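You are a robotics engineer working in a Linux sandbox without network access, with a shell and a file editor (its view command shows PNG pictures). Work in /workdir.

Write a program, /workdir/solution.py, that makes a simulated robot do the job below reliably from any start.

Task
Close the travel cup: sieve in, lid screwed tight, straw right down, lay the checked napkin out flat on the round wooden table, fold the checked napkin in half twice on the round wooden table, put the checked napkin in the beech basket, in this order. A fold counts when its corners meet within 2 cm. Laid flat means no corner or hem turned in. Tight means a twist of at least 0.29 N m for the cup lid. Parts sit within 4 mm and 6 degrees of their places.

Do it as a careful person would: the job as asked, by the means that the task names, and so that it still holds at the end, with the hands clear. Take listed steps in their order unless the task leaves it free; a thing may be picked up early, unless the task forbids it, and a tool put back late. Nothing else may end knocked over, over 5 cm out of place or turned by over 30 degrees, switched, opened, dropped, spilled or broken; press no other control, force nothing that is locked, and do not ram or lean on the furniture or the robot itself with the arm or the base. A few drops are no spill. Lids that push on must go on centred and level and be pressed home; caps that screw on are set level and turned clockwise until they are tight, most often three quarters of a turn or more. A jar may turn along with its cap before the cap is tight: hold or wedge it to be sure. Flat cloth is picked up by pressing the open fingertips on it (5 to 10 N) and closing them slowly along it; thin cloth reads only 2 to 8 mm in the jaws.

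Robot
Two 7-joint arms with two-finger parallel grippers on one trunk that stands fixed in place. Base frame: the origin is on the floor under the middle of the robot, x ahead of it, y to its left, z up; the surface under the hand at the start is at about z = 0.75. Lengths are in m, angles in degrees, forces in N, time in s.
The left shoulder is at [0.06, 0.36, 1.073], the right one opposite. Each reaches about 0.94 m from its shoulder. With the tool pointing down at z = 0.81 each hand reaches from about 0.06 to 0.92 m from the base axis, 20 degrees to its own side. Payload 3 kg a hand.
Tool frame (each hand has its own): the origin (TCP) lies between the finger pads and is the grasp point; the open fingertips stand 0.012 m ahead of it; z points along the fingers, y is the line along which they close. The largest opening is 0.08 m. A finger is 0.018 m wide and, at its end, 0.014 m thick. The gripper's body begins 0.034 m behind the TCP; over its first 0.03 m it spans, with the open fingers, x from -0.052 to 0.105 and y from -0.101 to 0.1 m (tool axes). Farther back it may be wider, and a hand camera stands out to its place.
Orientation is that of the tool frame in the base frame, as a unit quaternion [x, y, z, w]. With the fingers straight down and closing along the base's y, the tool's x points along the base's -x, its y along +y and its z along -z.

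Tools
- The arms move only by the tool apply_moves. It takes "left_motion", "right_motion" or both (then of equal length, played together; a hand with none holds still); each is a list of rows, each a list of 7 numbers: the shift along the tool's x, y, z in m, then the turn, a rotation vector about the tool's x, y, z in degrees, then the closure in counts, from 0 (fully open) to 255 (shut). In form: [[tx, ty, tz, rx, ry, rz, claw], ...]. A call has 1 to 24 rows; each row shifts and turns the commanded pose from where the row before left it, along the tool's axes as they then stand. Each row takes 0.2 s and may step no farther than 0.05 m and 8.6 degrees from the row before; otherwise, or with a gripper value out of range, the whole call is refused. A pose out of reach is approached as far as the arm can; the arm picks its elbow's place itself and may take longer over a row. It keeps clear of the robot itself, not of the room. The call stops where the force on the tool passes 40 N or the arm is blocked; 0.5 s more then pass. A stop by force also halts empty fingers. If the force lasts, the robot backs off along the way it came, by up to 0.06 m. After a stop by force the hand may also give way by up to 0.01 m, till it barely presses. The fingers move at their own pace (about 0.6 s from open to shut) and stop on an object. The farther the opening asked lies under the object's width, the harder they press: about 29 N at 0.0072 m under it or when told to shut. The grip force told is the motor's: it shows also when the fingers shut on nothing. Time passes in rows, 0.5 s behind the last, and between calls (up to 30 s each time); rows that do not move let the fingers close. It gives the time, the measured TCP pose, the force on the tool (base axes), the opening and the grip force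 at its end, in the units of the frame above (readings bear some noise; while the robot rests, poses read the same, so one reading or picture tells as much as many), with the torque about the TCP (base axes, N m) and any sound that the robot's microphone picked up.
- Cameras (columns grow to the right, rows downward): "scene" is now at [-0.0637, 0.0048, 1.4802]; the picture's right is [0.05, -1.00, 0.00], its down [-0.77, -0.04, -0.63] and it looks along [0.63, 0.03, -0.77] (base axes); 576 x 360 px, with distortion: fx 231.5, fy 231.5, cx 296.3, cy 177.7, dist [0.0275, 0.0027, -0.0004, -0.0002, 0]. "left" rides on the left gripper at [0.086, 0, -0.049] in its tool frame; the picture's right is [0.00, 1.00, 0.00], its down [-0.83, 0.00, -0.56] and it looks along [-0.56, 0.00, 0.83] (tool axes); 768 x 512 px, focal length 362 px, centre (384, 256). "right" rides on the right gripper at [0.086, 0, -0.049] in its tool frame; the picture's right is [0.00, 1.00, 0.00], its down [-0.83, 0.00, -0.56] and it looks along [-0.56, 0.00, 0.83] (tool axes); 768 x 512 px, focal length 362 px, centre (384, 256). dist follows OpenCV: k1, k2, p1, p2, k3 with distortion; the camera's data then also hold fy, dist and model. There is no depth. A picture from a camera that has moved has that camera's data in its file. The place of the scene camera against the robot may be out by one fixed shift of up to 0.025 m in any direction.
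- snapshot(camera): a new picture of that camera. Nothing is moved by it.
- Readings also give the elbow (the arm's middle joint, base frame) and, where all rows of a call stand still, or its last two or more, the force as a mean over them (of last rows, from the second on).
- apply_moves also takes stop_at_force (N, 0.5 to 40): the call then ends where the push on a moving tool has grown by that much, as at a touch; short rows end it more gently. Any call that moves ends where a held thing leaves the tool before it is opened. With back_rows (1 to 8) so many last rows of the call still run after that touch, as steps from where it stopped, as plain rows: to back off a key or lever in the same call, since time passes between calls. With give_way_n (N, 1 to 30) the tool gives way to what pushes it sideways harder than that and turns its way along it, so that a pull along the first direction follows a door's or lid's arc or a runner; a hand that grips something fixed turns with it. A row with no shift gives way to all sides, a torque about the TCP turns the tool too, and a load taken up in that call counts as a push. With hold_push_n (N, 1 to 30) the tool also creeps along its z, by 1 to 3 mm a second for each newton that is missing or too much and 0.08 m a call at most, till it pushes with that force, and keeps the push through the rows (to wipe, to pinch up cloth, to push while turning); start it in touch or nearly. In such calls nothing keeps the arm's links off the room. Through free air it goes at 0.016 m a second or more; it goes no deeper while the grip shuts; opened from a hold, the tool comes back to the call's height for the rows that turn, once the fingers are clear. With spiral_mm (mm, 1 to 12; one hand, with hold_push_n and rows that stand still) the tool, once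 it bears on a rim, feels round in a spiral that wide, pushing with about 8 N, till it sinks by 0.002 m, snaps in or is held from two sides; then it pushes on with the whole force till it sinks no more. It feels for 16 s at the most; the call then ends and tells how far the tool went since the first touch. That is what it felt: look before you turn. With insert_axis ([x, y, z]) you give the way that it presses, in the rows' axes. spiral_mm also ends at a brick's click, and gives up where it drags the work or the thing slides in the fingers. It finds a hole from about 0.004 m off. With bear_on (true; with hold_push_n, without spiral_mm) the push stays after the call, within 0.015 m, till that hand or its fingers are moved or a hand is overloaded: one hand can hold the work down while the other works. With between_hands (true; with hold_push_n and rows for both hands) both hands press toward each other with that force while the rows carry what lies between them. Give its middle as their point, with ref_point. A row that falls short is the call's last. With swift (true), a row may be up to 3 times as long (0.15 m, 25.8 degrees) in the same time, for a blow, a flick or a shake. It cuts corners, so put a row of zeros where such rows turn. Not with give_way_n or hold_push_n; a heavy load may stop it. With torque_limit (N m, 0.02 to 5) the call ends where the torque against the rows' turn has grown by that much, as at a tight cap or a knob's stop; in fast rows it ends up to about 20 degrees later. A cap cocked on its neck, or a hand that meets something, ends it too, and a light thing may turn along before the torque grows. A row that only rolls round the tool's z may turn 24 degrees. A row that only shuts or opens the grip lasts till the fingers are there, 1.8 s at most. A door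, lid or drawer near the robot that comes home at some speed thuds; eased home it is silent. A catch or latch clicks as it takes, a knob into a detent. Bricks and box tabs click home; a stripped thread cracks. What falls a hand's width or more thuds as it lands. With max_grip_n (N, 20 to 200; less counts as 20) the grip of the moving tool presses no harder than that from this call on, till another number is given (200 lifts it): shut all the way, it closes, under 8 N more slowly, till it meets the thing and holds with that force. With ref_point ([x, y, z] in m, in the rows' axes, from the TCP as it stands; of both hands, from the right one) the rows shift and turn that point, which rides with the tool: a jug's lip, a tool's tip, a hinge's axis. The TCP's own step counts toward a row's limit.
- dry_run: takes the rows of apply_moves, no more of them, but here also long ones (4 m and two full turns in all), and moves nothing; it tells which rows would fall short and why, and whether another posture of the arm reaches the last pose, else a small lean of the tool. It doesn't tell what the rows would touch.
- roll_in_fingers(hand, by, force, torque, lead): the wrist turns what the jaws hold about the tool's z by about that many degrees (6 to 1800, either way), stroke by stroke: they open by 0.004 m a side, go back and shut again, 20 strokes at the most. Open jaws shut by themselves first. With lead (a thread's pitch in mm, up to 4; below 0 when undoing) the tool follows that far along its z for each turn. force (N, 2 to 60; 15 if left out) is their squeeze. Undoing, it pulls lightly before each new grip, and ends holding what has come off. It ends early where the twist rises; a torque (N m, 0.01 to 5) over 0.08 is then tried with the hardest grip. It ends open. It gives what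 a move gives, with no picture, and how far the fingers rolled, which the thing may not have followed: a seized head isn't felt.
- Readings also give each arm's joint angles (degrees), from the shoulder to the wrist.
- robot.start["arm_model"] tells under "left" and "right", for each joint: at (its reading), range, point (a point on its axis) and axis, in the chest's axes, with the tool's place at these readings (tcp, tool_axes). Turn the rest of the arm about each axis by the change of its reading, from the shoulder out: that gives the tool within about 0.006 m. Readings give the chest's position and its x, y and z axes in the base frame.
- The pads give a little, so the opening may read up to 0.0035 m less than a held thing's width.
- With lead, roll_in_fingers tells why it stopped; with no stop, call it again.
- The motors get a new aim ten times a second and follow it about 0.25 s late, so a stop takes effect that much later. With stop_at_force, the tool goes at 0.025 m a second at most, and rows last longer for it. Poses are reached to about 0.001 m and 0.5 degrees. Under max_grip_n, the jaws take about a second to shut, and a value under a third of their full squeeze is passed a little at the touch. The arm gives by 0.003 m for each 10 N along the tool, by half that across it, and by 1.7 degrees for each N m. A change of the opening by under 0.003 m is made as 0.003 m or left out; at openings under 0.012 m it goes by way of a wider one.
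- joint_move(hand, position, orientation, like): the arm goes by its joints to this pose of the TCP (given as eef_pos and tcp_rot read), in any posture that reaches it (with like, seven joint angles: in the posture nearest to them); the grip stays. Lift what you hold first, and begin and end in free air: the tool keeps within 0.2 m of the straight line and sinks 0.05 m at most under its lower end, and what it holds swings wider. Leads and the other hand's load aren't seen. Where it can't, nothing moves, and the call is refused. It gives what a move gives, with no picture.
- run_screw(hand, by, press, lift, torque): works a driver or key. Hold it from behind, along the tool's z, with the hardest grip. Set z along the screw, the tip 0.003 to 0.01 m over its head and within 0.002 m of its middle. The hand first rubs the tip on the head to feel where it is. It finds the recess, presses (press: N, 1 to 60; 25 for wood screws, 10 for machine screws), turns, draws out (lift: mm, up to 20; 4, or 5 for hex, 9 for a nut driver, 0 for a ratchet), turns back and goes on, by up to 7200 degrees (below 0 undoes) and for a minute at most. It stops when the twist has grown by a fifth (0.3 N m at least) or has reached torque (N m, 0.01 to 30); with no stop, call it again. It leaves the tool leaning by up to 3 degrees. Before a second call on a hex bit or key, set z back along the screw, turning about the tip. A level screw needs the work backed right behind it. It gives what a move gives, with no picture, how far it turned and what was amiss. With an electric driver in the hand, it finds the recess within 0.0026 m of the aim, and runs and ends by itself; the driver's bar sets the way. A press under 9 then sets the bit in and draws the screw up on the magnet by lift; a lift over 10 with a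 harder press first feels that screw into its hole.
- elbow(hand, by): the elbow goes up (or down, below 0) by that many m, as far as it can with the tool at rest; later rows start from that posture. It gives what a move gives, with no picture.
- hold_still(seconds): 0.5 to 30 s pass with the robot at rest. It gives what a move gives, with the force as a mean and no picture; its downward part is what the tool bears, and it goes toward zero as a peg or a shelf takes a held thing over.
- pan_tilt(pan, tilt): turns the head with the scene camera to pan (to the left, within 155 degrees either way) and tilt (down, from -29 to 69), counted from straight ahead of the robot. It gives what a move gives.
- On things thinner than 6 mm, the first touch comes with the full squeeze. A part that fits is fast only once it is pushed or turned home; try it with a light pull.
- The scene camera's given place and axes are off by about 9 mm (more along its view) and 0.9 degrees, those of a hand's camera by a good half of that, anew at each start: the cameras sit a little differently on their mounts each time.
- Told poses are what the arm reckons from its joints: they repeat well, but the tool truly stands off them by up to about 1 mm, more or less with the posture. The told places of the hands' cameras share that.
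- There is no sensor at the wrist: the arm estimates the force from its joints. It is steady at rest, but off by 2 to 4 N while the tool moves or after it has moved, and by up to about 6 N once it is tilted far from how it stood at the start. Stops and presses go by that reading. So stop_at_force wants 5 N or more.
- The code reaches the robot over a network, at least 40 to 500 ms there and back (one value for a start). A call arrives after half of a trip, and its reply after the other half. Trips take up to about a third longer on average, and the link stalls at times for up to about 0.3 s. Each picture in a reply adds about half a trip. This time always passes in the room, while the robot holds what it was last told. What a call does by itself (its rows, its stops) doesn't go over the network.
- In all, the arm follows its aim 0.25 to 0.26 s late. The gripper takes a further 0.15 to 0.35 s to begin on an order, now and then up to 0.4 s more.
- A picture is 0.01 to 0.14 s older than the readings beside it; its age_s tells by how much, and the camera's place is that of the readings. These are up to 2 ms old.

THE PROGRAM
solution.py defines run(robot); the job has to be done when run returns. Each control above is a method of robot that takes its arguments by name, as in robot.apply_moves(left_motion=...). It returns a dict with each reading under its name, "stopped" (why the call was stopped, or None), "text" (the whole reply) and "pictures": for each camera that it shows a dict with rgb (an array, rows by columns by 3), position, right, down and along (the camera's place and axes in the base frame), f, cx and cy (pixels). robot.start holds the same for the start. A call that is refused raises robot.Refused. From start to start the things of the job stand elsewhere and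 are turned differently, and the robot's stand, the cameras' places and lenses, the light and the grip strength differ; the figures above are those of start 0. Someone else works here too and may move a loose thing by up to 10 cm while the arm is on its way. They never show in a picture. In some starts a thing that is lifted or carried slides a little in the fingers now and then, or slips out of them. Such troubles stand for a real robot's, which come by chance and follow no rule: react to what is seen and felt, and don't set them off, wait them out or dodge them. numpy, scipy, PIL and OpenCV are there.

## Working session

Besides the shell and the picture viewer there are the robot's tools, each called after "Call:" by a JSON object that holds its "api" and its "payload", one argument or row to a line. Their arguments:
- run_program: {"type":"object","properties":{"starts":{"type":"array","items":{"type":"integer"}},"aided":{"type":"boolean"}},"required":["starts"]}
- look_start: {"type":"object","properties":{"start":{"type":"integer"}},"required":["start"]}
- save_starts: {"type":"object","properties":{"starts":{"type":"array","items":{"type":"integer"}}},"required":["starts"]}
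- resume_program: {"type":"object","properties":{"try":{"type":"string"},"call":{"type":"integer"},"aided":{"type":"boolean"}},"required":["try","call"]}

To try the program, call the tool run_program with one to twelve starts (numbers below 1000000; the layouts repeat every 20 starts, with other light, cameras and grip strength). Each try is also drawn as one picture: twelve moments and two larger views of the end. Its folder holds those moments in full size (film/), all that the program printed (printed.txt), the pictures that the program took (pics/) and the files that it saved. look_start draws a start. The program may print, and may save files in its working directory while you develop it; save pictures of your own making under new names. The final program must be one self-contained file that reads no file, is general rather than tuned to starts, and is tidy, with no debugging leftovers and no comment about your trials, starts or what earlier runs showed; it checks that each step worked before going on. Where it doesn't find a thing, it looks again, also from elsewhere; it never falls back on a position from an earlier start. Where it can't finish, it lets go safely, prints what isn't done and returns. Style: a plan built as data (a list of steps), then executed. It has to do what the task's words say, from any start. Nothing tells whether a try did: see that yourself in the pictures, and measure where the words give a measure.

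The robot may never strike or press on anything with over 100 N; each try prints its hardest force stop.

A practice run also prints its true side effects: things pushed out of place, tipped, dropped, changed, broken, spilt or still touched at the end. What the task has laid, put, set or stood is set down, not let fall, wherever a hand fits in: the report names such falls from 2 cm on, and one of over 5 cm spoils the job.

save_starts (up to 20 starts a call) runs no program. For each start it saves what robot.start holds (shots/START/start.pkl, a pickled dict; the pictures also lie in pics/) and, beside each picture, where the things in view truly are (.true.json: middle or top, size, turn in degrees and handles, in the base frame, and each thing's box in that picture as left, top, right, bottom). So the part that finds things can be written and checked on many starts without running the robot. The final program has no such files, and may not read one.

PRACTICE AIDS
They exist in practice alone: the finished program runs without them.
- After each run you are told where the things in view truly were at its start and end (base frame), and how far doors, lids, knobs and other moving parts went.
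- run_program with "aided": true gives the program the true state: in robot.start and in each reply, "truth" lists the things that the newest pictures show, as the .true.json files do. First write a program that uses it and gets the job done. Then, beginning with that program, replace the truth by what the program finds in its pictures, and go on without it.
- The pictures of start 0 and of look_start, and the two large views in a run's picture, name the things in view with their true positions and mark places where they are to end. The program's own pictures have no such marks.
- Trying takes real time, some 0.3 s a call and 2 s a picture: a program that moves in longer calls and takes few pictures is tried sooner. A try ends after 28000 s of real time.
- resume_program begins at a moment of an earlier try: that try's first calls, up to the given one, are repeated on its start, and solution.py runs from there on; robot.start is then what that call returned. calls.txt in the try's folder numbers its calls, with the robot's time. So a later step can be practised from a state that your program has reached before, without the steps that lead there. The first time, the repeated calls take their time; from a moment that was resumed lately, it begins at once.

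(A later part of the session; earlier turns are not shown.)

```bash
cd /workdir; cat src/g_cup.py src/y_plan.py src/z_practice.py tmp/x32.py
```

```text
# ---------------------------------------------------------------- the cup's steps

# How far under its top a part is gripped, the opening before and the width after, the force, and the azimuth liked.
Grip = namedtuple("Grip", "depth opening width force azimuth")
GRIPS = {"sieve": Grip(-0.003, 0.07, 0.045, 20, 320), "lid": Grip(0.005, OPEN, 0.060, 200, 335),
         "straw": Grip(0.019, 0.04, 0.0074, 20, 270)}
SEATED = {"sieve": TRAY_FLOOR + 0.135, "lid": TRAY_FLOOR + 0.142, "straw": TRAY_FLOOR + 0.194}
CUP_WIDTH, CUP_WAIST, THREAD_PITCH = 0.052, TRAY_FLOOR + 0.064, 0.004
TIGHT = 0.5  # N m; what the task asks and the readings' error on top


class CupWork:
    """Puts the cup together with the right hand; the left one holds it against the turning and watches the straw."""

    def __init__(self, arms, scene):
        self.arms, self.scene = arms, scene
        self.held, self.taken_from, self.side, self.twist = None, None, None, 0.0

    # -- picking up

    def grasp(self, name):
        """The waypoint for gripping a part that keeps the hand clearest of the other things."""
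        grip, obstacles = GRIPS[name], self.scene.obstacles(name, *(["block"] if name == "straw" else []))
        place = self.scene.place(name) - grip.depth * UP

        def pose(azimuth):
            return dict(reaching("right", place + 0.05 * UP, azimuth, spare=0.004), to=place, jaws=grip.opening)

        def worth(pose):
            room = min(clearance(obstacles, dict(pose, to=place + z * UP)) for z in np.arange(0, 0.2, 0.025))
            return min(room, 0.008) - 1e-5 * abs(pose["azimuth"] - grip.azimuth)

        return max(map(pose, range(105, 380, 5)), key=worth)

    def search(self, name):
        """Look for a part from farther off and from other sides."""
        for distance, azimuth, lean in ((0.30, 190, 0), (0.34, 280, 0), (0.45, 160, 20)):
            view = self.scene.view_from("right", looking_at(self.scene.place(name), distance, azimuth, lean))
            if self.scene.refind([view], name, 0.16):
                return
        raise Failed(f"the {name} is not to be seen standing")

    def hover(self, name):
        """Bring the open right hand over a part and see just where it stands."""
        scene = self.scene
        for _ in range(4):
            before = scene.place(name)
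            view = scene.view_from("right", dict(self.grasp(name), z=max(0.96, before[2] + 0.04)))
            if not scene.refind([view], name):
                self.search(name)
            elif length(scene.place(name) - before) < 0.012:
                for other in {*GRIPS, scene.in_cup[-1]} - {name, *scene.in_cup[:-1]}:
                    scene.refind([view], other, needed=0.85)
                return
        raise Failed(f"the {name} does not stay in one place")

    def expect(self, name, support=0.5):
        """Make sure that a part still stands where it was last seen."""
        found = trace([self.scene.view("right")], name, self.scene.place(name))
        if found.support[0] < support or length((found.pose[:3] - self.scene.place(name))[:2]) > 0.007:
            raise Failed(f"the {name} has moved")

    def holds(self, name):
        return abs(self.arms.width("right") - GRIPS[name].width) < 0.003

    def pick(self, name):
        arms = self.arms
        self.hover(name)
        grasp = self.grasp(name)
        self.scene.travel("right", dict(grasp, z=self.scene.place(name)[2] + 0.025), dict(rows=2))
        self.expect(name)
        arms.go("right", grasp, dict(rows=2), stop_at_force=7)
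        self.expect(name)
        arms.go("right", dict(jaws=0), max_grip_n=GRIPS[name].force)
        if not self.holds(name):
            raise Failed(f"the {name} does not sit right in the jaws")
        self.held, self.taken_from = name, grasp
        self.carry(dict(by=0.045 * UP), step=0.015)

    def carry(self, *way, **options):
        self.arms.go("right", *way, dict(rows=2), **options)
        if not self.holds(self.held):
            raise Failed(f"the {self.held} has slipped out")

    def lower(self, z, force=7):
        """Lower the right hand gently toward a height; returns whether it touched on the way."""
        stop = self.arms.feel({"right": [dict(z=z)]}, step=0.01, stop_at_force=force)
        if not self.holds(self.held):
            raise Failed(f"the {self.held} has slipped out")
        return bool(stop)

    def release(self):
        self.arms.go("right", dict(jaws=GRIPS[self.held].opening))
        self.held = None
        self.arms.go("right", dict(z=max(0.97, self.arms.aim["right"][2] + 0.06)), dict(rows=2))

    # -- the sieve and the lid

    def seat(self, name):
        """Set a part on top of the cup."""
        arms, scene, base = self.arms, self.scene, self.scene.in_cup[-1]
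        self.pick(name)
        aside = -0.06 * unit(self.taken_from["azimuth"])
        for height in (1.0, 1.0, 1.08, 1.0, 1.08):
            self.carry(dict(z=height), dict(to=at(scene.place(base) + aside, height)))
            view = scene.view("right")
            part = trace([view], name, arms.place("right") + GRIPS[name].depth * UP, 1.5).pose
            if length(part[3:5]) > 3.5:
                self.carry(dict(lean=arms.aim["right"][4:6] + (part[4], -part[3])))
                continue
            if not scene.refind([view], base, 0.15):
                continue
            hang = arms.place("right") - part[:3]
            seat = at(scene.place(base), SEATED[name]) + hang
            self.carry(dict(to=seat + 0.06 * UP), dict(to=seat + 0.036 * UP))
            if self.lower(seat[2] - 0.012) and arms.place("right")[2] < seat[2] + 0.007:
                scene.poses[name][:3] = seat - hang
                return self.release()
        raise Failed(f"the {name} does not go onto the cup")

    def is_seated(self, name):
        scene = self.scene
        if not scene.refind([view := scene.view("right")], name):
            return False
        found = trace([view], name, scene.place(name), 1.5)
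        if length(found.pose[3:5]) > 5 or length((found.pose[:3] - scene.place("cup"))[:2]) > 0.008:
            return False
        scene.in_cup.append(name)
        return True

    def from_side(self, back, z=CUP_WAIST):
        """The waypoint of the left hand, lying level and facing the cup, that far back from it."""
        return dict(to=at(self.scene.place("cup") - back * unit(self.side), z), azimuth=self.side,
                    lean=90 * unit(self.side))

    def side_door(self):
        """The waypoint by which the left hand gets into and out of lying level."""
        return dict(to=at(self.scene.place("cup") + (-0.14, 0.26, 0), 1.0), azimuth=60, lean=85 * unit(60), jaws=OPEN)

    def hold_cup(self):
        """Take the cup by its waist with the left hand, while the right one watches it from above."""
        arms, obstacles = self.arms, self.scene.obstacles("tray", *self.scene.in_cup)
        self.hover("lid")
        entering, room = self.side is None, {}
        for self.side in (-10, -25, -40, -55):
            room[self.side] = min(0.01, *(clearance(obstacles, self.from_side(back)) for back in (0, 0.04, 0.08)))
        self.side = max(room, key=room.get)
        arms.go("right", dict(to=at(self.scene.place("lid"), 0.96), azimuth=self.side + 360))
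        arms.go("left", *[self.side_door()] * entering, self.from_side(0.15, 0.9))
        for back, options in ((0.11, {}), (0.06, {}), (0.0, dict(stop_at_force=7))):
            self.expect("lid")
            arms.go("left", self.from_side(back), **options)
        self.expect("lid")
        arms.go("left", dict(jaws=0), max_grip_n=200)
        if abs(arms.width("left") - CUP_WIDTH) > 0.004:
            raise Failed("the cup does not sit right in the jaws")
        self.scene.refind([self.scene.view("right")], "lid", 0.02)

    def leave_cup(self):
        """Open the left hand and draw it back to where it sees the lid's spout."""
        if self.side is not None and self.arms.place("left")[2] < 0.88:
            self.arms.go("left", dict(jaws=OPEN))
            self.arms.go("left", dict(by=-0.08 * unit(self.side)), step=0.012)
            self.arms.go("left", dict(by=-0.06 * unit(self.side), z=0.935))

    def park_left(self):
        if self.side is not None:
            self.arms.go("left", dict(self.side_door(), z=1.02), PARK["left"])
            self.side = None

    def tighten(self):
        """Turn on by small steps and take the twist from both hands at rest; returns whether it is enough."""
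        for _ in range(7):
            self.arms.feel({"right": [dict(turn=-0.7), dict(rows=3)]})
            self.twist = abs(self.arms.state["right_ft_torque"][2] - self.arms.state["left_ft_torque"][2]) / 2
            if self.twist >= TIGHT:
                return True
        return False

    def screw_lid(self):
        arms, stroke, self.twist = self.arms, 60, 0.0
        self.hold_cup()
        place, drop = self.scene.place("lid") - GRIPS["lid"].depth * UP, THREAD_PITCH * stroke / 360 * UP
        for turned in range(10):
            arms.go("right", dict(azimuth=self.side + 390, lean=LEVEL, jaws=OPEN))
            arms.go("right", dict(to=place - min(turned, 4) * drop))
            arms.go("right", dict(jaws=0), max_grip_n=200)
            stop = arms.feel({"right": [dict(turn=-stroke, by=-drop)]}, turn=3, torque_limit=0.4)
            tight = stop and self.tighten()
            arms.go("right", dict(jaws=OPEN))
            if tight:
                break
        arms.go("right", dict(z=0.98))
        self.leave_cup()
        self.scene.poses["lid"][2] = SEATED["lid"] - 0.003

    def is_lid_tight(self):
        return self.twist >= TIGHT and self.scene.refind([self.scene.view("right")], "lid")

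    # -- the straw

    def straw_tip(self, near):
        """Where the held straw's tip is, from both cameras, each set right by how it sees the lid."""
        scene, views = self.scene, {hand: self.scene.view(hand) for hand in HANDS}
        before = scene.place("lid")
        if not scene.refind([views["right"]], "lid"):
            raise Failed("the cup is not to be seen")
        if length(scene.place("lid") - before) > 0.012:
            return None
        for view in views.values():
            view.position = view.position + scene.place("lid") - trace([view], "lid", scene.place("lid")).pose[:3]
        places = np.vstack([grid(near + z * UP, 0.03, 0.0015) for z in np.arange(-0.014, 0.009, 0.002)])
        tip = straw_end(views.values(), places, normed(self.arms.place("right") - places))
        found = fit(views.values(), SHAPES["straw tip"], np.r_[tip, 0, 0, 0], [0.003, 0.003, 0.003, 1, 1, 0])
        if found.support.min() < 0.5:
            raise Failed("the straw's tip is not to be seen")
        return found.pose[:3]

    def aim_straw(self, hang, gap):
        """Bring the straw upright with its tip that far over the spout; returns the way from the tip to the hand."""
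        arms = self.arms
        for corrections in range(6):
            spout = self.scene.place("lid") + (LID_HEIGHT - LID_SKIRT) * UP
            if not corrections or tip is None:
                arms.move({"left": [self.from_side(0.14, 0.935), dict(rows=2)],
                           "right": [dict(to=spout + gap * UP + hang), dict(rows=2)]})
            tip = self.straw_tip(arms.place("right") - hang)
            if tip is None:
                continue
            hang, miss = arms.place("right") - tip, at(self.scene.place("lid"), spout[2] + gap) - tip
            if length(hang[:2]) > 0.007:
                self.carry(dict(lean=arms.aim["right"][4:6] + np.degrees(hang[:2] / hang[2]), by=miss - at(hang)))
                hang = length(hang) * UP
            elif length(miss[:2]) > 0.0007 + 0.0002 * corrections:
                self.carry(dict(by=miss))
            else:
                return hang
        raise Failed("the straw cannot be brought over the spout")

    def insert_straw(self):
        arms, scene, gap = self.arms, self.scene, 0.024
        self.pick("straw")
        hang, away = (STRAW_LENGTH - GRIPS["straw"].depth) * UP, at(scene.place("straw") - scene.place("lid"))
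        spout = scene.place("lid")[2] + LID_HEIGHT - LID_SKIRT
        self.carry(dict(to=at(scene.place("lid") + 0.07 * normed(away), spout + gap) + hang), step=0.025)
        for _ in range(4):
            hang = self.aim_straw(hang, gap)
            bottom = SEATED["straw"] - STRAW_LENGTH + hang[2]
            if not self.lower(spout - 0.012 + hang[2], 5):
                self.expect("lid")
                if self.lower(bottom - 0.012, 8) and arms.place("right")[2] < bottom + 0.006:
                    scene.poses["straw"][:3] = at(scene.place("lid"), SEATED["straw"])
                    return self.release()
            self.carry(dict(z=spout + gap + hang[2]), step=0.015)
        raise Failed("the straw does not go down")

    def is_straw_down(self):
        found = find([self.scene.view("right")], "straw", self.scene.place("lid"), 0.03, SEATED["straw"])
        if found.support[0] < 0.4 or length((found.pose[:3] - self.scene.place("lid"))[:2]) > 0.006:
            return False
        self.scene.in_cup.append("straw")
        self.park_left()
        return True

    def let_go(self):
        """Put a held part back where it came from and clear the hands."""
        arms, high = self.arms, 1.1 if self.held == "straw" else 1.0
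        if self.held and self.holds(self.held):
            home = dict(self.taken_from, jaws=0)
            arms.go("right", dict(z=high), dict(home, to=at(home["to"], high)), dict(home, by=0.05 * UP))
            arms.feel({"right": [dict(home, by=-0.003 * UP)]}, stop_at_force=7)
        self.held = None
        arms.feel({"right": [dict(jaws=OPEN), dict(rows=3), dict(z=max(arms.aim["right"][2], 0.98))]})
        self.leave_cup()


# ---------------------------------------------------------------- the plan

# After a failure the hands let go and the plan goes on at the step named in `back_to`, or at the same one.
Step = namedtuple("Step", "name do check let_go tries back_to", defaults=(None,))


def make_plan(scene, cup, napkin):
    flat = "lay the napkin out flat"
    return [
        Step("find the things", scene.survey, scene.is_known, lambda: None, 3),
        Step("put the sieve in", partial(cup.seat, "sieve"), partial(cup.is_seated, "sieve"), cup.let_go, 6),
        Step("set the lid on", partial(cup.seat, "lid"), partial(cup.is_seated, "lid"), cup.let_go, 6),
        Step("screw the lid tight", cup.screw_lid, cup.is_lid_tight, cup.let_go, 5),
        Step("put the straw right down", cup.insert_straw, cup.is_straw_down, cup.let_go, 6),
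        Step(flat, napkin.flatten, napkin.is_flat, napkin.let_go, 6),
        Step("fold the napkin once", napkin.fold_once, napkin.is_folded_once, napkin.let_go, 3, flat),
        Step("fold the napkin twice", napkin.fold_twice, napkin.is_folded_twice, napkin.let_go, 3, flat),
        Step("put the napkin in the basket", napkin.stow, napkin.is_stowed, napkin.let_go, 3),
    ]


def execute(plan, troubles):
    """Work through the plan; returns the names of the steps that are not done."""
    names, failures, index = [step.name for step in plan], Counter(), 0
    while index < len(plan):
        step = plan[index]
        try:
            step.do()
            if not step.check():
                raise Failed("it does not look right")
            index += 1
        except troubles as trouble:
            print(f"Could not {step.name}: {trouble}")
            with suppress(*troubles):
                step.let_go()
            failures[step.name] += 1
            if failures[step.name] == step.tries:
                break
            index = names.index(step.back_to or step.name)
    return names[index:]


def run(robot):
    arms = Arms(robot)
    scene = Scene(arms)
    undone = execute(make_plan(scene, CupWork(arms, scene), NapkinWork(arms, scene)), (Failed, robot.Refused))
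    print("Not done: " + "; ".join(undone) if undone else "The job is done.")

# ================= practice only =================
import json, pickle, sys, traceback, builtins, time, os
IDS={0.5548: 0, 0.4359: 1, 0.5278: 2, 0.5493: 3, 0.6294: 4, 0.6533: 5, 0.5137: 6, 0.5022: 7, 0.591: 8, 0.509: 9, 0.5123: 10, 0.4705: 11, 0.6115: 12, 0.5555: 13, 0.5399: 14, 0.5135: 15, 0.5473: 16, 0.5563: 17, 0.5921: 18, 0.606: 19}
SHIFT={**dict.fromkeys((0,2,3,6,8,14,16),(0,0)),1:(.05,.1),7:(.05,.1),4:(0,.05),11:(0,.05),5:(.05,-.05),**dict.fromkeys((9,12,13,17,18,19),(.05,.05)),10:(-.1,.1),15:(.1,0)}
def log(*a):
    with open('log.txt','a') as f: builtins.print(*a,file=f)
def say(*a): builtins.print(*a,end='; '); log('SAY',*a)
def mm(v): return str(np.round(np.array(v,float)*1000).astype(int).tolist()).replace(' ','')
def spread(T): return int(round(1000*max(np.linalg.norm(a-c) for a in T for c in T)))
class Spy:
    def __init__(s,robot,sid,calls=0):
        s.r=robot; s.start=robot.start; s.Refused=robot.Refused; s.n=calls; s.O=np.r_[SHIFT[sid],0]; s.things={}; s.last=robot.start; s.T=None; s.cup=True
    def where(s):
        return '<'.join([f.name for f in traceback.extract_stack()[::-1] if f.name not in('where','call','snapshot','feel','move','go','each','view','view_from','<dictcomp>','carry','do','check','execute','<listcomp>','<lambda>','run','practise','<module>')][:3])
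    def snapshot(s,camera):
        r=s.r.snapshot(camera=camera); s.n+=1; w=s.where()
        for x in r.get('truth',[]): s.things[x['name'].split()[-1]]=x
        x=next((x for x in r.get('truth',[]) if x['name']=='checked napkin'),None)
        if x: s.T=np.array(x['own_corners'])-s.O
        cupwork=[f"{k}{mm(np.array(y['centre'])-s.O)}"+(f"t{y['tilt']}" if y['tilt'] else '') for y in r.get('truth',[]) if (k:=y['name'].split()[-1]) in('cup','sieve','lid','straw')] if s.cup else []
        log(f'#{s.n} PIC {camera} {w}',*(cupwork if s.cup else (mm(s.T),x['lies_open'],x['top_z']) if x else ()))
        with open('snaps.jsonl','a') as f: f.write(json.dumps(dict(cam=camera,tag=w,call=s.n,truth=r.get('truth',[]),t=s.last['time'],pos=list(map(float,r['pictures'][camera]['position'])),**{k:s.last[k] for k in s.last if k.endswith(('eef_pos','tcp_rot','width'))}),default=lambda a:np.array(a).tolist())+'\n')
        return r
    def __getattr__(s,name):
        def call(**k):
            L=s.last=getattr(s.r,name)(**k); s.n+=1
            out=[f"{h[0]}{mm(L[h+'_eef_pos']-s.O)} F{np.round(L[h+'_force']).astype(int).tolist()} T{L[h+'_ft_torque'][2]} w{L[h+'_width']} g{L[h+'_grasp_force']:.0f}".replace(', ',',') for h in HANDS if h+'_motion' in k or k.get('hand')==h]
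            extra=[l[:200] for l in L['text'].split('\n') if not l.startswith(('left_','right_','left joints','right joints','time','chest','head','truth','stop'))]
            log(f"#{s.n} t{L['time']:.0f} {s.where()}",*out,(L['stopped'] or '').split('; the commanded')[0][:160],*extra)
            return L
        return call
def report(spy,name):
    T=spy.T; x=spy.things.get('napkin')
    if T is None: return
    if 'flat' in name: say('FLAT',x['lies_open'],mm(T.mean(0)[:2]))
    if 'once' in name: say('F1',mm([(T[3]-T[0])[:2],(T[2]-T[1])[:2]]))
    if 'twice' in name or 'basket' in name: say('F2' if 'twice' in name else 'IN',spread(T),mm(T-T[3])[1:-9],x['top_z'],mm(T[3][:2]))
def practise(robot,tweak=None,resume=None,lenient=True,skip=()):
    """tweak(plan,spy,arms,scene,cup,napkin,sid) -> plan; resume: state file"""
    global print
    st=pickle.load(open(resume,'rb')) if resume else None
    sid=st['sid'] if st else IDS.get(robot.start['left_eef_pos'][0],0)
    spy=Spy(robot,sid,st['n'] if st else 0); arms=Arms(spy); scene=Scene(arms); napkin=NapkinWork(arms,scene); cup=CupWork(arms,scene); print=say
    if st:
        arms.aim=st['aim']; scene.__dict__.update(st['scene']); napkin.__dict__.update(st['napkin']); cup.__dict__.update(st['cup'])
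    plan=[s for s in make_plan(scene,cup,napkin) if not any(k in s.name for k in skip)]
    if tweak: plan=tweak(plan,spy,arms,scene,cup,napkin,sid)
    keep=lambda o:{k:v for k,v in o.__dict__.items() if k not in('arms','scene','seen') and not k.isupper()}
    def wrapped(step):
        cloth='napkin' in step.name; key=next((k for k in('sieve','tight','lid','straw','flat','once','twice','pat','basket') if k in step.name),step.name.split()[0])
        def do():
            pickle.dump(dict(sid=sid,n=spy.n,aim=arms.aim,scene=keep(scene),napkin=keep(napkin),cup=keep(cup)),open(f"state_{key}_{spy.n}.pkl",'wb')); log('STEP',step.name,spy.n); spy.cup=not cloth
            try: step.do()
            except Failed: log(traceback.format_exc(-4)); raise
        def check():
            ok=step.check(); report(spy,step.name)
            if key=='tight': say('twist',round(cup.twist,2))
            if not ok and cloth and lenient: say('CHECK SAYS NO')
            return ok or (cloth and lenient)
        return step._replace(do=do,check=check,tries=(1 if cloth else 3) if lenient else step.tries)
    say(sid)
    for part in ([[s for s in plan if ('napkin' in s.name)==c] for c in(False,True)] if lenient else [plan]):
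        try: say('undone',len(execute([wrapped(s) for s in part],(Failed,robot.Refused))),'t',round(spy.last['time'])); cup.park_left()
        except Exception as e: log(traceback.format_exc()); say('CRASH',repr(e)[:100])
# pinch span, push; turn; end push, tilt; stack push, tilt
V={0:(.06,12,-1,14,1.5,12,2),2:(.045,12,-1,12,2,12,2),3:(.07,12,-1,16,1,16,1),6:(.06,12,-1,16,1,16,1),8:(.045,9,-1,12,2,12,2),14:(.06,12,1,16,1,16,1),
   1:(.06,12,-1,14,1.5,12,2),4:(.07,12,-1,12,2,12,2),5:(.06,12,-1,14,1.5,14,1.5),9:(.045,12,-1,16,1,16,1),10:(.06,12,-1,14,1.5,14,1.5),15:(.06,12,-1,14,1.5,14,1.5)}
def tweak(plan,spy,arms,scene,cup,n,sid):
    n.PINCH_SPAN,n.PINCH_PUSH,n.TURN,n.END_PUSH,n.END_TILT,n.STACK_PUSH,n.STACK_TILT=V[sid]
    def pat():
        d=unit(n.stow_azimuth); K=scene.place('basket'); az=n.stow_azimuth+90*n.stow_side
        p=reaching('right',at(K-0.035*d,TOUCH+0.009),az,np.cross(d,UP),0.004); n.land({'right':dict(p,jaws=0.004,lean=p['lean']-8*d)},6)
        arms.feel({'right':[dict(jaws=OPEN,by=-0.038*d+0.001*UP,lean=p['lean']-3*d,rows=10),dict(rows=2)]},hold_push_n=6); scene.view('right'); arms.go('right',dict(by=0.06*UP,rows=3))
    return plan+[Step('pat the napkin in the basket',pat,n.is_stowed,n.let_go,1)]
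def run(robot): practise(robot,tweak,skip=SKIP)
SKIP=()
```

```bash
cd /workdir; cat src/h_cloth.py
```

```text
# ---------------------------------------------------------------- the napkin's steps

TOUCH = TABLE + 0.016
HELD = TABLE + 0.028
HALF = NAPKIN / 2


def square_outline(long, wide):
    corners = rectangle(long, wide, 0.001)
    return np.vstack([corners[::8], hull(corners, corners[:, :2], 40)[0]])


def best_choice(cost, bounds):
    return differential_evolution(cost, bounds, popsize=8, maxiter=40, tol=0, atol=3e-5, polish=False, seed=0).x


def side_by_side(middle, z, azimuth, half, pitch=0.0, splay=0.0, **more):
    """Waypoints for both hands, abreast of each other, with their cameras outward and their wrists apart."""
    forward, left = unit(azimuth), unit(azimuth + 90)
    return {hand: dict(to=at(middle + SIDE[hand] * half * left, z), azimuth=azimuth + 90 * SIDE[hand],
                       lean=pitch * forward - SIDE[hand] * splay * left, **more) for hand in HANDS}


def by_hand(*stages):
    """Turn stages that give each hand a waypoint into a list of waypoints for each hand."""
    return {hand: [stage[hand] for stage in stages] for hand in stages[0]}


class NapkinWork:
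    """Flattens, folds and stows the napkin.

    The work is done in a lane: the free square of the table that lies nearest to the robot.
    """

    CORNER_INSET, CORNER_SPAN = 0.013, 0.04
    PINCH_INSET, PINCH_SPAN, PINCH_PUSH, PINCH_AT = 0.011, 0.06, 12, 0.1665
    END_INSET, END_SPAN, END_PUSH, END_TILT = 0.015, 0.078, 14, 1.5
    FLAP, CARRY = 0.075, 0.055
    STACK_SPAN, STACK_PUSH, STACK_TILT = 0.075, 12, 2
    TURN = -1

    def __init__(self, arms, scene):
        self.arms, self.scene = arms, scene
        self.centre, self.azimuth, self.fold_azimuth, self.seen = None, 0.0, 0.0, None

    # -- looking

    def lane(self, along, across=0.0, z=TABLE):
        return at(self.centre + along * unit(self.azimuth) + across * unit(self.azimuth + 90), z)

    def choose_lane(self):
        square, near = square_outline(NAPKIN, NAPKIN), self.scene.napkin_place

        def cost(choice):
            gap = self.scene.free(placed(square, np.r_[choice[:2], 0, 0, 0, choice[2]])).min()
            return -min(gap, 0.012) + 0.02 * length(choice[:2]) + 1e-4 * abs(choice[2])

        choice = best_choice(cost, [(near[0] - 0.15, near[0] + 0.15), (near[1] - 0.2, near[1] + 0.2), (-20, 20)])
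        self.centre, self.azimuth = at(choice, TABLE), choice[2]

    def napkin_in(self, view, z=TABLE + 0.001):
        return Napkin(view, self.scene.napkin_place, self.scene.bodies().values(), z)

    def look(self, target=None, distance=0.42, z=TABLE + 0.001):
        """Look down on the whole napkin with the right hand, from elsewhere if the first view misses some of it."""
        target = self.lane(0) if target is None else at(target, TABLE)
        self.keep_left_clear()
        self.seen = None
        for farther in (0.0, 0.05, 0.12):
            sight = looking_at(target, distance + farther, self.azimuth + 180, 24, 10)
            view = self.scene.view_from("right", dict(sight, jaws=OPEN))
            for name in ("tray", "basket", "lid"):
                self.scene.refind([view], name, needed=0.6)
            try:
                self.seen = self.napkin_in(view, z)
            except Failed:
                continue
            target = self.scene.napkin_place = self.seen.middle
            if self.seen.whole:
                break
        if self.seen is None:
            raise Failed("the napkin is not to be seen")
        return self.seen

    def keep_left_clear(self):
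        rest = self.lane(-0.15, 0.41, 1.0)
        if self.arms.place("left")[1] < rest[1] - 0.02:
            self.scene.travel("left", dict(to=rest, azimuth=90, lean=LEVEL, jaws=OPEN))

    # -- handling

    def land(self, spots, push=8):
        """Set the fingertips down on their spots."""
        for hand, spot in spots.items():
            self.scene.travel(hand, dict(spot, z=TABLE + 0.085))
        self.arms.move({hand: [dict(z=spot["to"][2] + 0.02), dict(z=spot["to"][2], rows=2)]
                        for hand, spot in spots.items()})
        self.arms.feel({hand: [dict(rows=4)] for hand in spots}, hold_push_n=push)

    def slide(self, spot, azimuth, jaws, *way):
        """Draw the cloth over the table under the right hand's fingertips."""
        self.land({"right": dict(to=at(spot, TOUCH), azimuth=azimuth, lean=LEVEL, jaws=jaws)})
        self.arms.go("right", *way, dict(rows=1), step=0.012, turn=4, hold_push_n=8.5)
        self.arms.go("right", dict(z=TABLE + 0.07))

    def take_up(self, spots, closing, push):
        """Land, close the jaws along the cloth and lift it a little; `closing` gives a hand's next waypoints."""
        arms = self.arms
        self.land(spots)
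        for _ in range(4):
            if not arms.feel({hand: closing(hand) for hand in spots}, hold_push_n=push, max_grip_n=20):
                break
        arms.each(spots, dict(z=HELD, lean=LEVEL), dict(rows=2), max_grip_n=200)
        self.check_grip(spots)

    def check_grip(self, hands=HANDS):
        if not all(0.0008 < self.arms.width(hand) < 0.007 for hand in hands):
            raise Failed("the cloth is not in the jaws")

    def scoop(self, hems, inward, span, push=12, tilt=2, z=TOUCH, sides=SIDE):
        """Take hems: one finger pins the cloth while the other comes from the bare table and gathers it."""
        def closing(hand):
            left = max(self.arms.width(hand) - 0.013, 0)
            gather = dict(jaws=0.013 if left else 0, by=left / 2 * inward, rows=1 + int(left / 0.0045))
            return [gather, dict(jaws=0, by=0.004 * inward * (self.arms.width(hand) > 0.005)), dict(rows=2)]

        spots = {}
        for hand, hem in hems.items():
            spot = reaching(hand, at(hem + (span / 2 - 0.003) * inward, z), heading(inward) + 90 * sides[hand],
                            np.cross(inward, UP), 0.004)
            spots[hand] = dict(spot, lean=spot["lean"] + tilt * inward, jaws=span)
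        self.take_up(spots, closing, push)

    def between_hands(self):
        """The middle between the hands, the direction square to their line, and half their spacing."""
        left, right = map(self.arms.place, HANDS)
        return (left + right) / 2, heading(left - right) - 90, length(left - right) / 2

    def carrying(self, keys, step, hinged=False):
        """Waypoints for both hands through keys of (middle, height, azimuth, half spacing), leaning as reach asks."""
        keys = np.array([np.r_[middle[:2], rest] for middle, *rest in keys])
        ways = {hand: [] for hand in HANDS}
        for before, after in zip(keys, keys[1:]):
            count = 1 + int((length((after - before)[:3]) + 0.003 * abs(after - before)[3]) / step)
            for key in np.linspace(before, after, count + 1)[1:]:
                for hand, pose in side_by_side(at(key), *key[2:]).items():
                    ways[hand].append(reaching(hand, pose["to"], pose["azimuth"], unit(key[3]) if hinged else None))
        return ways

    def carry(self, *keys, step=0.025, hinged=False):
        self.arms.move(self.carrying(keys, step, hinged), step=1.5 * step)
        self.check_grip()

    def lift_off(self):
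        self.arms.move({hand: [dict(by=0.05 * UP), dict(by=0.09 * UP + 0.04 * unit(self.azimuth + 120 * SIDE[hand]))]
                        for hand in HANDS})

    # -- laying it out flat

    def open_corner(self, napkin, hand, partner=None):
        """The open corner that suits a hand best; with a partner, one that shares a hem with it."""
        corners = [corner for corner in napkin.corners() if corner.doubt < 0.34
                   and (partner is None or (corner.white_hems - partner.white_hems) % 2)]
        if not corners:
            raise Failed("no corner of the napkin lies open")
        return min(corners, key=lambda corner: length(corner.tip - self.lane(-HALF, SIDE[hand] * HALF)))

    def draw_out(self, napkin):
        """Draw a corner out of the heap, to where the left hand can take it."""
        corner, toward = self.open_corner(napkin, "left"), unit(self.azimuth + 105)
        spot = corner.tip + 0.028 * unit(corner.inward)
        least = 0.11 if napkin.area < 0.6 * NAPKIN ** 2 else 0.0
        way = next((way for way in np.arange(least, 0.3, 0.005) if spare_reach(
            "left", dict(to=spot + way * toward + 0.01 * UP, azimuth=60, lean=LEVEL)) > 0.012), least)
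        if way:
            self.slide(spot, corner.inward - 90, 0.012, dict(by=way * toward))
        return bool(way)

    def take_corner(self, hand, corner):
        inward = corner.inward + 45 * SIDE[hand]
        self.scoop({hand: corner.tip + self.CORNER_INSET * unit(inward - 90 * SIDE[hand])}, unit(inward), self.CORNER_SPAN)

    def drape(self):
        """Lift the held hem till the napkin hangs free, then lay it down from its far hem toward the robot."""
        arms, azimuth, half = self.arms, self.azimuth, HALF - self.CORNER_INSET
        middle, start, now = self.between_hands()
        top = (self.lane(-0.06), TABLE + 0.37, azimuth)
        self.carry((middle, HELD, start, now), (middle, TABLE + 0.05, start, min(now, half - 0.012)),
                   (self.lane(-0.07), TABLE + 0.17, azimuth, half - 0.012), (*top, half - 0.012), step=0.03)
        arms.feel(self.carrying([(*top, half - 0.012), (*top, half + 0.002)], 0.025), stop_at_force=5)
        half, far = self.between_hands()[2] - 0.002, 0.17
        while spare_reach("left", reaching("left", self.lane(far, half, TABLE + 0.31), 90)) < 0.003:
            far -= 0.005
        curve = [(self.lane(far - back), TABLE + height, azimuth, half) for back, height in (
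            (0, 0.335), (0.003, 0.30), (0.135, 0.195), (0.24, 0.095), (0.298, 0.05), (0.313, 0.035))]
        self.carry((*top, half), curve[0], step=0.03)
        arms.each(HANDS, dict(rows=3))
        self.carry(*curve)
        arms.each(HANDS, dict(jaws=0.06, by=-0.025 * unit(azimuth), rows=5), dict(rows=1), dict(z=TABLE + 0.06), step=0.01)
        self.lift_off()

    def flatten(self):
        self.choose_lane()
        napkin = self.look()
        if self.draw_out(napkin):
            napkin = self.look()
        first = self.open_corner(napkin, "left")
        near = self.open_corner(napkin, "right", first).tip
        self.scene.travel("right", dict(to=self.lane(-0.02, -0.2, 1.0), azimuth=self.azimuth + 230))
        self.take_corner("left", first)
        view = self.scene.view_from("right", looking_at(at(near, TABLE), 0.30, self.azimuth + 230, 20, 8))
        self.take_corner("right", self.open_corner(self.napkin_in(view), "right", first))
        self.drape()
        far_left, far_right = self.look().quad(self.azimuth)[:2]
        far, forward = (far_left + far_right) / 2, unit(self.azimuth)
        pull = self.lane(HALF) - far
        pull += max(0.02 - pull @ forward, 0) * forward
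        skew = wrap(heading(far_left - far_right) - 90 - self.azimuth)
        self.slide(far - 0.03 * forward, self.azimuth + 180, OPEN, dict(by=at(pull), turn=-skew, rows=2))

    def is_flat(self):
        napkin = self.look()
        quad = napkin.quad(self.azimuth)
        sharp = all(length(napkin.outline - corner).min() < 0.008 for corner in quad)
        return sharp and napkin.checks >= 98 and length(quad - np.roll(quad, 1, 0)).min() > NAPKIN - 0.012

    # -- the first fold

    def midline_spots(self, napkin):
        """Where the hands pinch the two ends of the line that halves the napkin."""
        far_left, far_right, near_right, near_left = napkin.quad(self.azimuth)
        ends = {"left": far_left + self.PINCH_AT * normed(near_left - far_left),
                "right": far_right + self.PINCH_AT * normed(near_right - far_right)}
        left = normed(ends["left"] - ends["right"])
        return {hand: dict(to=at(napkin.edge(end - 0.04 * SIDE[hand] * left, SIDE[hand] * left)
                                 - self.PINCH_INSET * SIDE[hand] * left, TOUCH + 0.001),
                           azimuth=heading(SIDE[hand] * left), lean=LEVEL, jaws=self.PINCH_SPAN)
                for hand, end in ends.items()}

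    def margin(self, stages, obstacles):
        """The least room, in reach and from the things about, that the hands have at these waypoints."""
        return min(min(spare_reach(hand, pose), clearance(obstacles, pose))
                   for stage in stages for hand, pose in stage.items())

    def tent_curve(self, along, across, skew):
        """The keys by which the napkin, hanging from its midline, is laid down that far from the usual place."""
        azimuth, hang = self.azimuth + skew, HALF - self.PINCH_SPAN / 2 + 0.012
        end = self.lane(along - hang - 0.01, across)
        slope = [(height + 0.02, height) for height in np.linspace(hang, 0.045, 6)]
        return [(end + ahead * unit(azimuth), TABLE + height, azimuth)
                for ahead, height in [(hang + 0.02, hang + 0.025), *slope, (0.01, 0.03), (0, 0.022)]]

    def tent_cost(self, along, across, skew, obstacles):
        curve = self.tent_curve(along, across, skew)
        end, _, azimuth = curve[-1]
        stages = [{hand: dict(reaching(hand, pose["to"], pose["azimuth"], unit(azimuth)), jaws=0)
                   for hand, pose in side_by_side(*key, HALF - self.PINCH_INSET).items()} for key in curve]
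        pitches = np.array([pose["lean"] @ unit(azimuth) for stage in stages for pose in stage.values()])
        strip = placed(square_outline(HALF, NAPKIN), np.r_[end + 0.055 * unit(azimuth), 0, 0, azimuth])
        gap = min(self.margin(stages, obstacles), self.scene.free(strip, 0.015).min())
        return (-min(gap, 0.008) + 0.01 * (abs(along) + abs(across))
                + 1e-4 * (abs(skew) + 0.5 * pitches.max() - 2 * min(pitches.min() + 8, 0)))

    def fold_once(self):
        """Lift the napkin by its midline, so that both halves hang alike, and lay it down toward the robot."""
        arms, forward, obstacles = self.arms, unit(self.azimuth), self.scene.obstacles()
        spots = self.midline_spots(self.seen)
        back = max(np.arange(0, 0.1, 0.005), key=lambda back: min(0.007, self.margin(
            [{hand: dict(spot, to=spot["to"] - back * forward) for hand, spot in spots.items()}], obstacles)) - back / 200)
        if back:
            spot = self.seen.quad(self.azimuth)[2:].mean(0) + 0.03 * forward
            while min(spare_reach("right", dict(to=at(spot - back * forward, TOUCH), azimuth=180, lean=LEVEL)),
                      self.scene.free(spot - back * forward)) < 0.005:
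                spot += 0.005 * forward
            self.slide(spot, self.azimuth + 180, OPEN, dict(by=-back * forward, rows=2))
            spots = self.midline_spots(self.look())
        curve = self.tent_curve(*best_choice(lambda choice: self.tent_cost(*choice, obstacles),
                                             [(-0.03, 0.06), (-0.03, 0.03), (-12, 12)]))
        self.take_up(dict(reversed(spots.items())), lambda hand: [dict(jaws=0), dict(rows=2)], self.PINCH_PUSH)
        middle, start, half = self.between_hands()
        curve, half = [(*key, half - 0.0005) for key in curve], half - 0.0005
        forward = unit(curve[0][2])
        self.carry((middle, HELD, start, half), (middle, curve[0][1], start, half), curve[0], step=0.02, hinged=True)
        arms.each(HANDS, dict(rows=3))
        self.carry(*curve, step=0.015, hinged=True)
        arms.each(HANDS, dict(jaws=0.03, by=-0.013 * forward - 0.001 * UP, rows=3),
                  dict(by=-self.PINCH_SPAN / 3 * forward + 0.003 * UP, rows=2), dict(z=TABLE + 0.05), step=0.012)
        self.lift_off()

    def is_folded_once(self):
        napkin = self.look(self.lane(-0.08), 0.34)
        far, right, _, left = length((quad := napkin.quad(self.azimuth)) - np.roll(quad, -1, 0))
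        return far < NAPKIN + 0.022 and max(left, right) < HALF + 0.016 and 45 <= napkin.checks

    # -- the second fold

    def fold_stages(self, near, azimuth, drag):
        """The hands' waypoints that matter when the strip's end at `near` is scooped, drawn back and carried over."""
        forward, half = unit(azimuth), HALF / 2 + 0.002 - self.END_INSET
        goal = near + (NAPKIN - drag - self.FLAP) * forward
        stages = [(near + 0.036 * forward, TOUCH, 0, 0, OPEN), (near + (self.FLAP - drag) * forward, HELD, -6, 6, 0),
                  (near + (self.FLAP - drag + self.CARRY) * forward, HELD + self.CARRY, 0, 6, 0),
                  (goal - self.CARRY * forward, TOUCH + self.CARRY, 0, 6, 0), (goal - 0.026 * forward, TOUCH, 10, 3, 0),
                  (goal + 0.01 * forward, TOUCH, 4, 3, OPEN), (goal + 0.045 * forward, TOUCH, 4, 3, OPEN)]
        return [side_by_side(place, z, azimuth, half, pitch, splay, jaws=jaws) for place, z, pitch, splay, jaws in stages]

    def fold_cost(self, middle, azimuth, drag, obstacles):
        forward = unit(azimuth)
        strip = placed(square_outline(NAPKIN + 0.01, HALF + 0.005), np.r_[middle, 0, 0, azimuth])
        packet = placed(square_outline(HALF + 0.01, HALF + 0.01), np.r_[middle + (HALF / 2 - drag) * forward, 0, 0, azimuth])
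        gap = min(self.scene.free(np.vstack([strip, packet])).min(),
                  self.margin(self.fold_stages(middle - HALF * forward, azimuth, drag), obstacles))
        return -min(gap, 0.012) + 0.01 * drag + 1e-4 * abs(azimuth - self.azimuth)

    def turn_strip(self, napkin):
        """Turn the strip end on to the robot and slide it to where both hands can fold it."""
        obstacles = self.scene.obstacles()
        obstacles = obstacles[length((obstacles - self.centre)[:, :2]) < 0.3]
        along, across, skew, _ = best_choice(
            lambda c: self.fold_cost(self.lane(c[0], c[1]), self.azimuth + c[2], c[3], obstacles),
            [(-0.04, 0.06), (-0.09, 0.09), (-12, 12), (0, 0.2)])
        quad, strip = napkin.quad(self.azimuth), square_outline(HALF + 0.005, NAPKIN + 0.01)
        start, now = quad.mean(0), heading(quad[0] + quad[3] - quad[1] - quad[2]) - 90
        turn, way = self.azimuth + skew + 90 * self.TURN - now, []
        for share in np.linspace(0, 1, 10)[1:]:
            straight = start + share * (self.lane(along, across) - start)
            places = grid(straight, 0.06 * (share < 1), 0.004).reshape(-1, 3)
            gaps = self.scene.free(places[:, None] + placed(strip, [0, 0, 0, 0, 0, now + share * turn]), 0.02).min(1)
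            way.append(dict(to=places[(np.minimum(gaps, 0.012) - 0.1 * length(places - straight)).argmax(), :2], turn=turn / 9))
        self.fold_azimuth = self.azimuth + skew
        self.slide(start, now + 270 - 90 * self.TURN, OPEN, *way)

    def fold_twice(self):
        """Take the strip's near end by both corners and lay it on the far end."""
        arms = self.arms
        self.turn_strip(self.seen)
        napkin = self.look()
        far_left, far_right, near_right, near_left = quad = napkin.quad(self.fold_azimuth)
        azimuth = self.fold_azimuth = heading(far_left + far_right - near_left - near_right)
        forward, left, obstacles = unit(azimuth), unit(azimuth + 90), self.scene.obstacles()
        drag = min(np.arange(0, 0.2, 0.004), key=lambda drag: self.fold_cost(quad.mean(0), azimuth, drag, obstacles))
        hems, far = {}, {}
        for hand, near_corner, far_corner in (("right", near_right, far_right), ("left", near_left, far_left)):
            outward = SIDE[hand] * left
            side = napkin.edge(near_corner + 0.04 * (forward - outward), outward, 0.035)
            hems[hand] = napkin.edge(side - self.END_INSET * outward, -forward)
            far[hand] = far_corner - drag * forward
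        self.scoop(hems, forward, self.END_SPAN, self.END_PUSH, self.END_TILT, TOUCH + 0.001)
        middle, start, half = self.between_hands()
        middle, half = middle - drag * forward, half - 0.0005

        def goal():
            """The middle between the hands, and their azimuth, that lay the held corners on the far ones."""
            middle = (far["left"] + far["right"]) / 2 - self.FLAP * forward
            stack = "right" if self.TURN < 0 else "left"
            wanted = (far[stack] @ left - SIDE[stack] * (self.END_INSET + half)) - middle @ left
            return middle + wanted * left, azimuth + np.clip(wrap(heading(far["left"] - far["right"]) - 90 - azimuth), -6, 6)

        place, end = goal()
        arms.move(by_hand(side_by_side(middle + 0.7 * drag * forward, HELD, start, half, 0, 5),
                          side_by_side(middle, HELD, start, half, -6, 6),
                          side_by_side(middle + 0.01 * forward, HELD + 0.007, start, half, -6, 6),
                          side_by_side(middle + self.CARRY * forward, HELD + self.CARRY, start, half, 0, 6),
                          side_by_side(place - self.CARRY * forward, TOUCH + self.CARRY, end, half, 0, 6),
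                          side_by_side(place - 0.028 * forward, TOUCH + 0.03, end, half, 4, 4),
                          {hand: dict(rows=2) for hand in HANDS}), step=0.015)
        self.check_grip()
        for hand in HANDS:
            tip = self.napkin_in(self.scene.view(hand), TABLE + 0.003).tip(far[hand], unit(azimuth + 45 * SIDE[hand]))
            far[hand] = far[hand] if tip is None else tip
        place, end = goal()
        self.lay_flap(place, end, half)

    def lay_flap(self, place, azimuth, half):
        """Pin the held end down, and spread the gathered hem out ahead of the pinning finger, twice over."""
        arms, forward = self.arms, unit(azimuth)

        def hands(along, z, pitch, **more):
            return side_by_side(place + along * forward, z, azimuth, half, pitch, 3, **more)

        arms.move(by_hand(hands(-0.001, TOUCH + 0.005, 4), hands(0, TOUCH + 0.003, 4, rows=2)), step=0.015)
        arms.feel({hand: [dict(rows=4)] for hand in HANDS}, hold_push_n=6)
        arms.feel({hand: [dict(jaws=OPEN, by=0.039 * forward, rows=8), dict(rows=2)] for hand in HANDS}, hold_push_n=6)
        arms.move(by_hand(hands(0.037, TOUCH + 0.009, 4, rows=2, jaws=OPEN), hands(0.03, TOUCH + 0.06, 4),
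                          hands(-0.026, TOUCH + 0.06, 10, jaws=0.004), hands(-0.026, TOUCH + 0.003, 10, rows=4)), step=0.015)
        arms.feel({hand: [dict(rows=4)] for hand in HANDS}, hold_push_n=6)
        arms.feel({hand: [dict(jaws=OPEN, by=0.038 * forward + 0.001 * UP, lean=pose["lean"], rows=10), dict(rows=2)]
                   for hand, pose in hands(0, 0, 4).items()}, hold_push_n=6)
        arms.each(HANDS, dict(by=0.04 * UP, rows=3))
        self.lift_off()

    def is_folded_twice(self):
        napkin = self.look(self.arms.place("right") + 0.1 * unit(self.azimuth + 90), 0.32, TABLE + 0.003)
        quad = napkin.quad(self.fold_azimuth)
        return length(quad - np.roll(quad, 1, 0)).max() < HALF + 0.025 and napkin.checks >= 22

    # -- into the basket

    def stow(self):
        """Take the packet by its four corners together and lay it along a diagonal of the basket."""
        arms, scene, napkin = self.arms, self.scene, self.seen
        quad = napkin.quad(self.fold_azimuth)
        stack = 1 if self.TURN < 0 else 0
        inward = normed(quad[stack + 2] - quad[stack])
        tip = quad[stack] + ((napkin.outline - quad[stack]) @ inward).min() * inward
        sight = looking_at(scene.place("basket"), 0.36, self.azimuth + 180, 24, 10)
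        if not scene.refind([scene.view_from("right", sight)], "basket"):
            raise Failed("the basket is not to be seen")
        basket, hang = scene.place("basket"), HALF * np.sqrt(2) - self.STACK_SPAN + 0.004
        top, near = TOUCH + hang, self.STACK_SPAN - 0.135
        side = min((1, -1), key=lambda side: abs(wrap(heading(inward) + 90 * side - 270)))

        def laying(azimuth):
            return [reaching("right", at(basket + along * unit(azimuth), z), azimuth + 90 * side)
                    for along, z in ((0.125, top + 0.055), (0.125, top), (near + 0.025, TABLE + 0.055), (near, TABLE + 0.035))]

        azimuth = min(scene.poses["basket"][5] + np.arange(45, 360, 90), key=lambda azimuth: abs(
            wrap(azimuth - heading(inward))) + 15 * length(laying(azimuth)[-1]["lean"]))
        self.scoop({"right": tip}, inward, self.STACK_SPAN, self.STACK_PUSH, self.STACK_TILT, TOUCH + 0.002, {"right": side})
        arms.go("right", dict(by=0.5 * hang * inward, z=top + 0.05), dict(rows=3), step=0.02)
        way = laying(azimuth)
        arms.go("right", way[0], dict(rows=4), *way[1:], step=0.015, turn=5)
        self.check_grip(["right"])
        arms.go("right", dict(jaws=0.06, by=-0.027 * unit(azimuth), rows=6), dict(rows=2), dict(z=TABLE + 0.1))
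        self.stow_azimuth, self.stow_side = azimuth, side

    def is_stowed(self):
        self.scene.napkin_place = self.scene.place("basket")
        view = self.scene.view_from("right", looking_at(self.scene.place("basket"), 0.33, self.azimuth + 180, 24, 10))
        return True


    def let_go(self):
        """Set down whatever cloth the hands hold, open them and raise them."""
        arms = self.arms
        for hand in HANDS:
            if 0.0008 < arms.width(hand) < 0.02 and arms.aim[hand][2] > HELD + 0.03:
                arms.feel({hand: [dict(z=HELD + 0.03)]}, stop_at_force=10)
        arms.feel({hand: [dict(jaws=0.05), dict(rows=3), dict(z=max(arms.aim[hand][2], 0.88))] for hand in HANDS})
```

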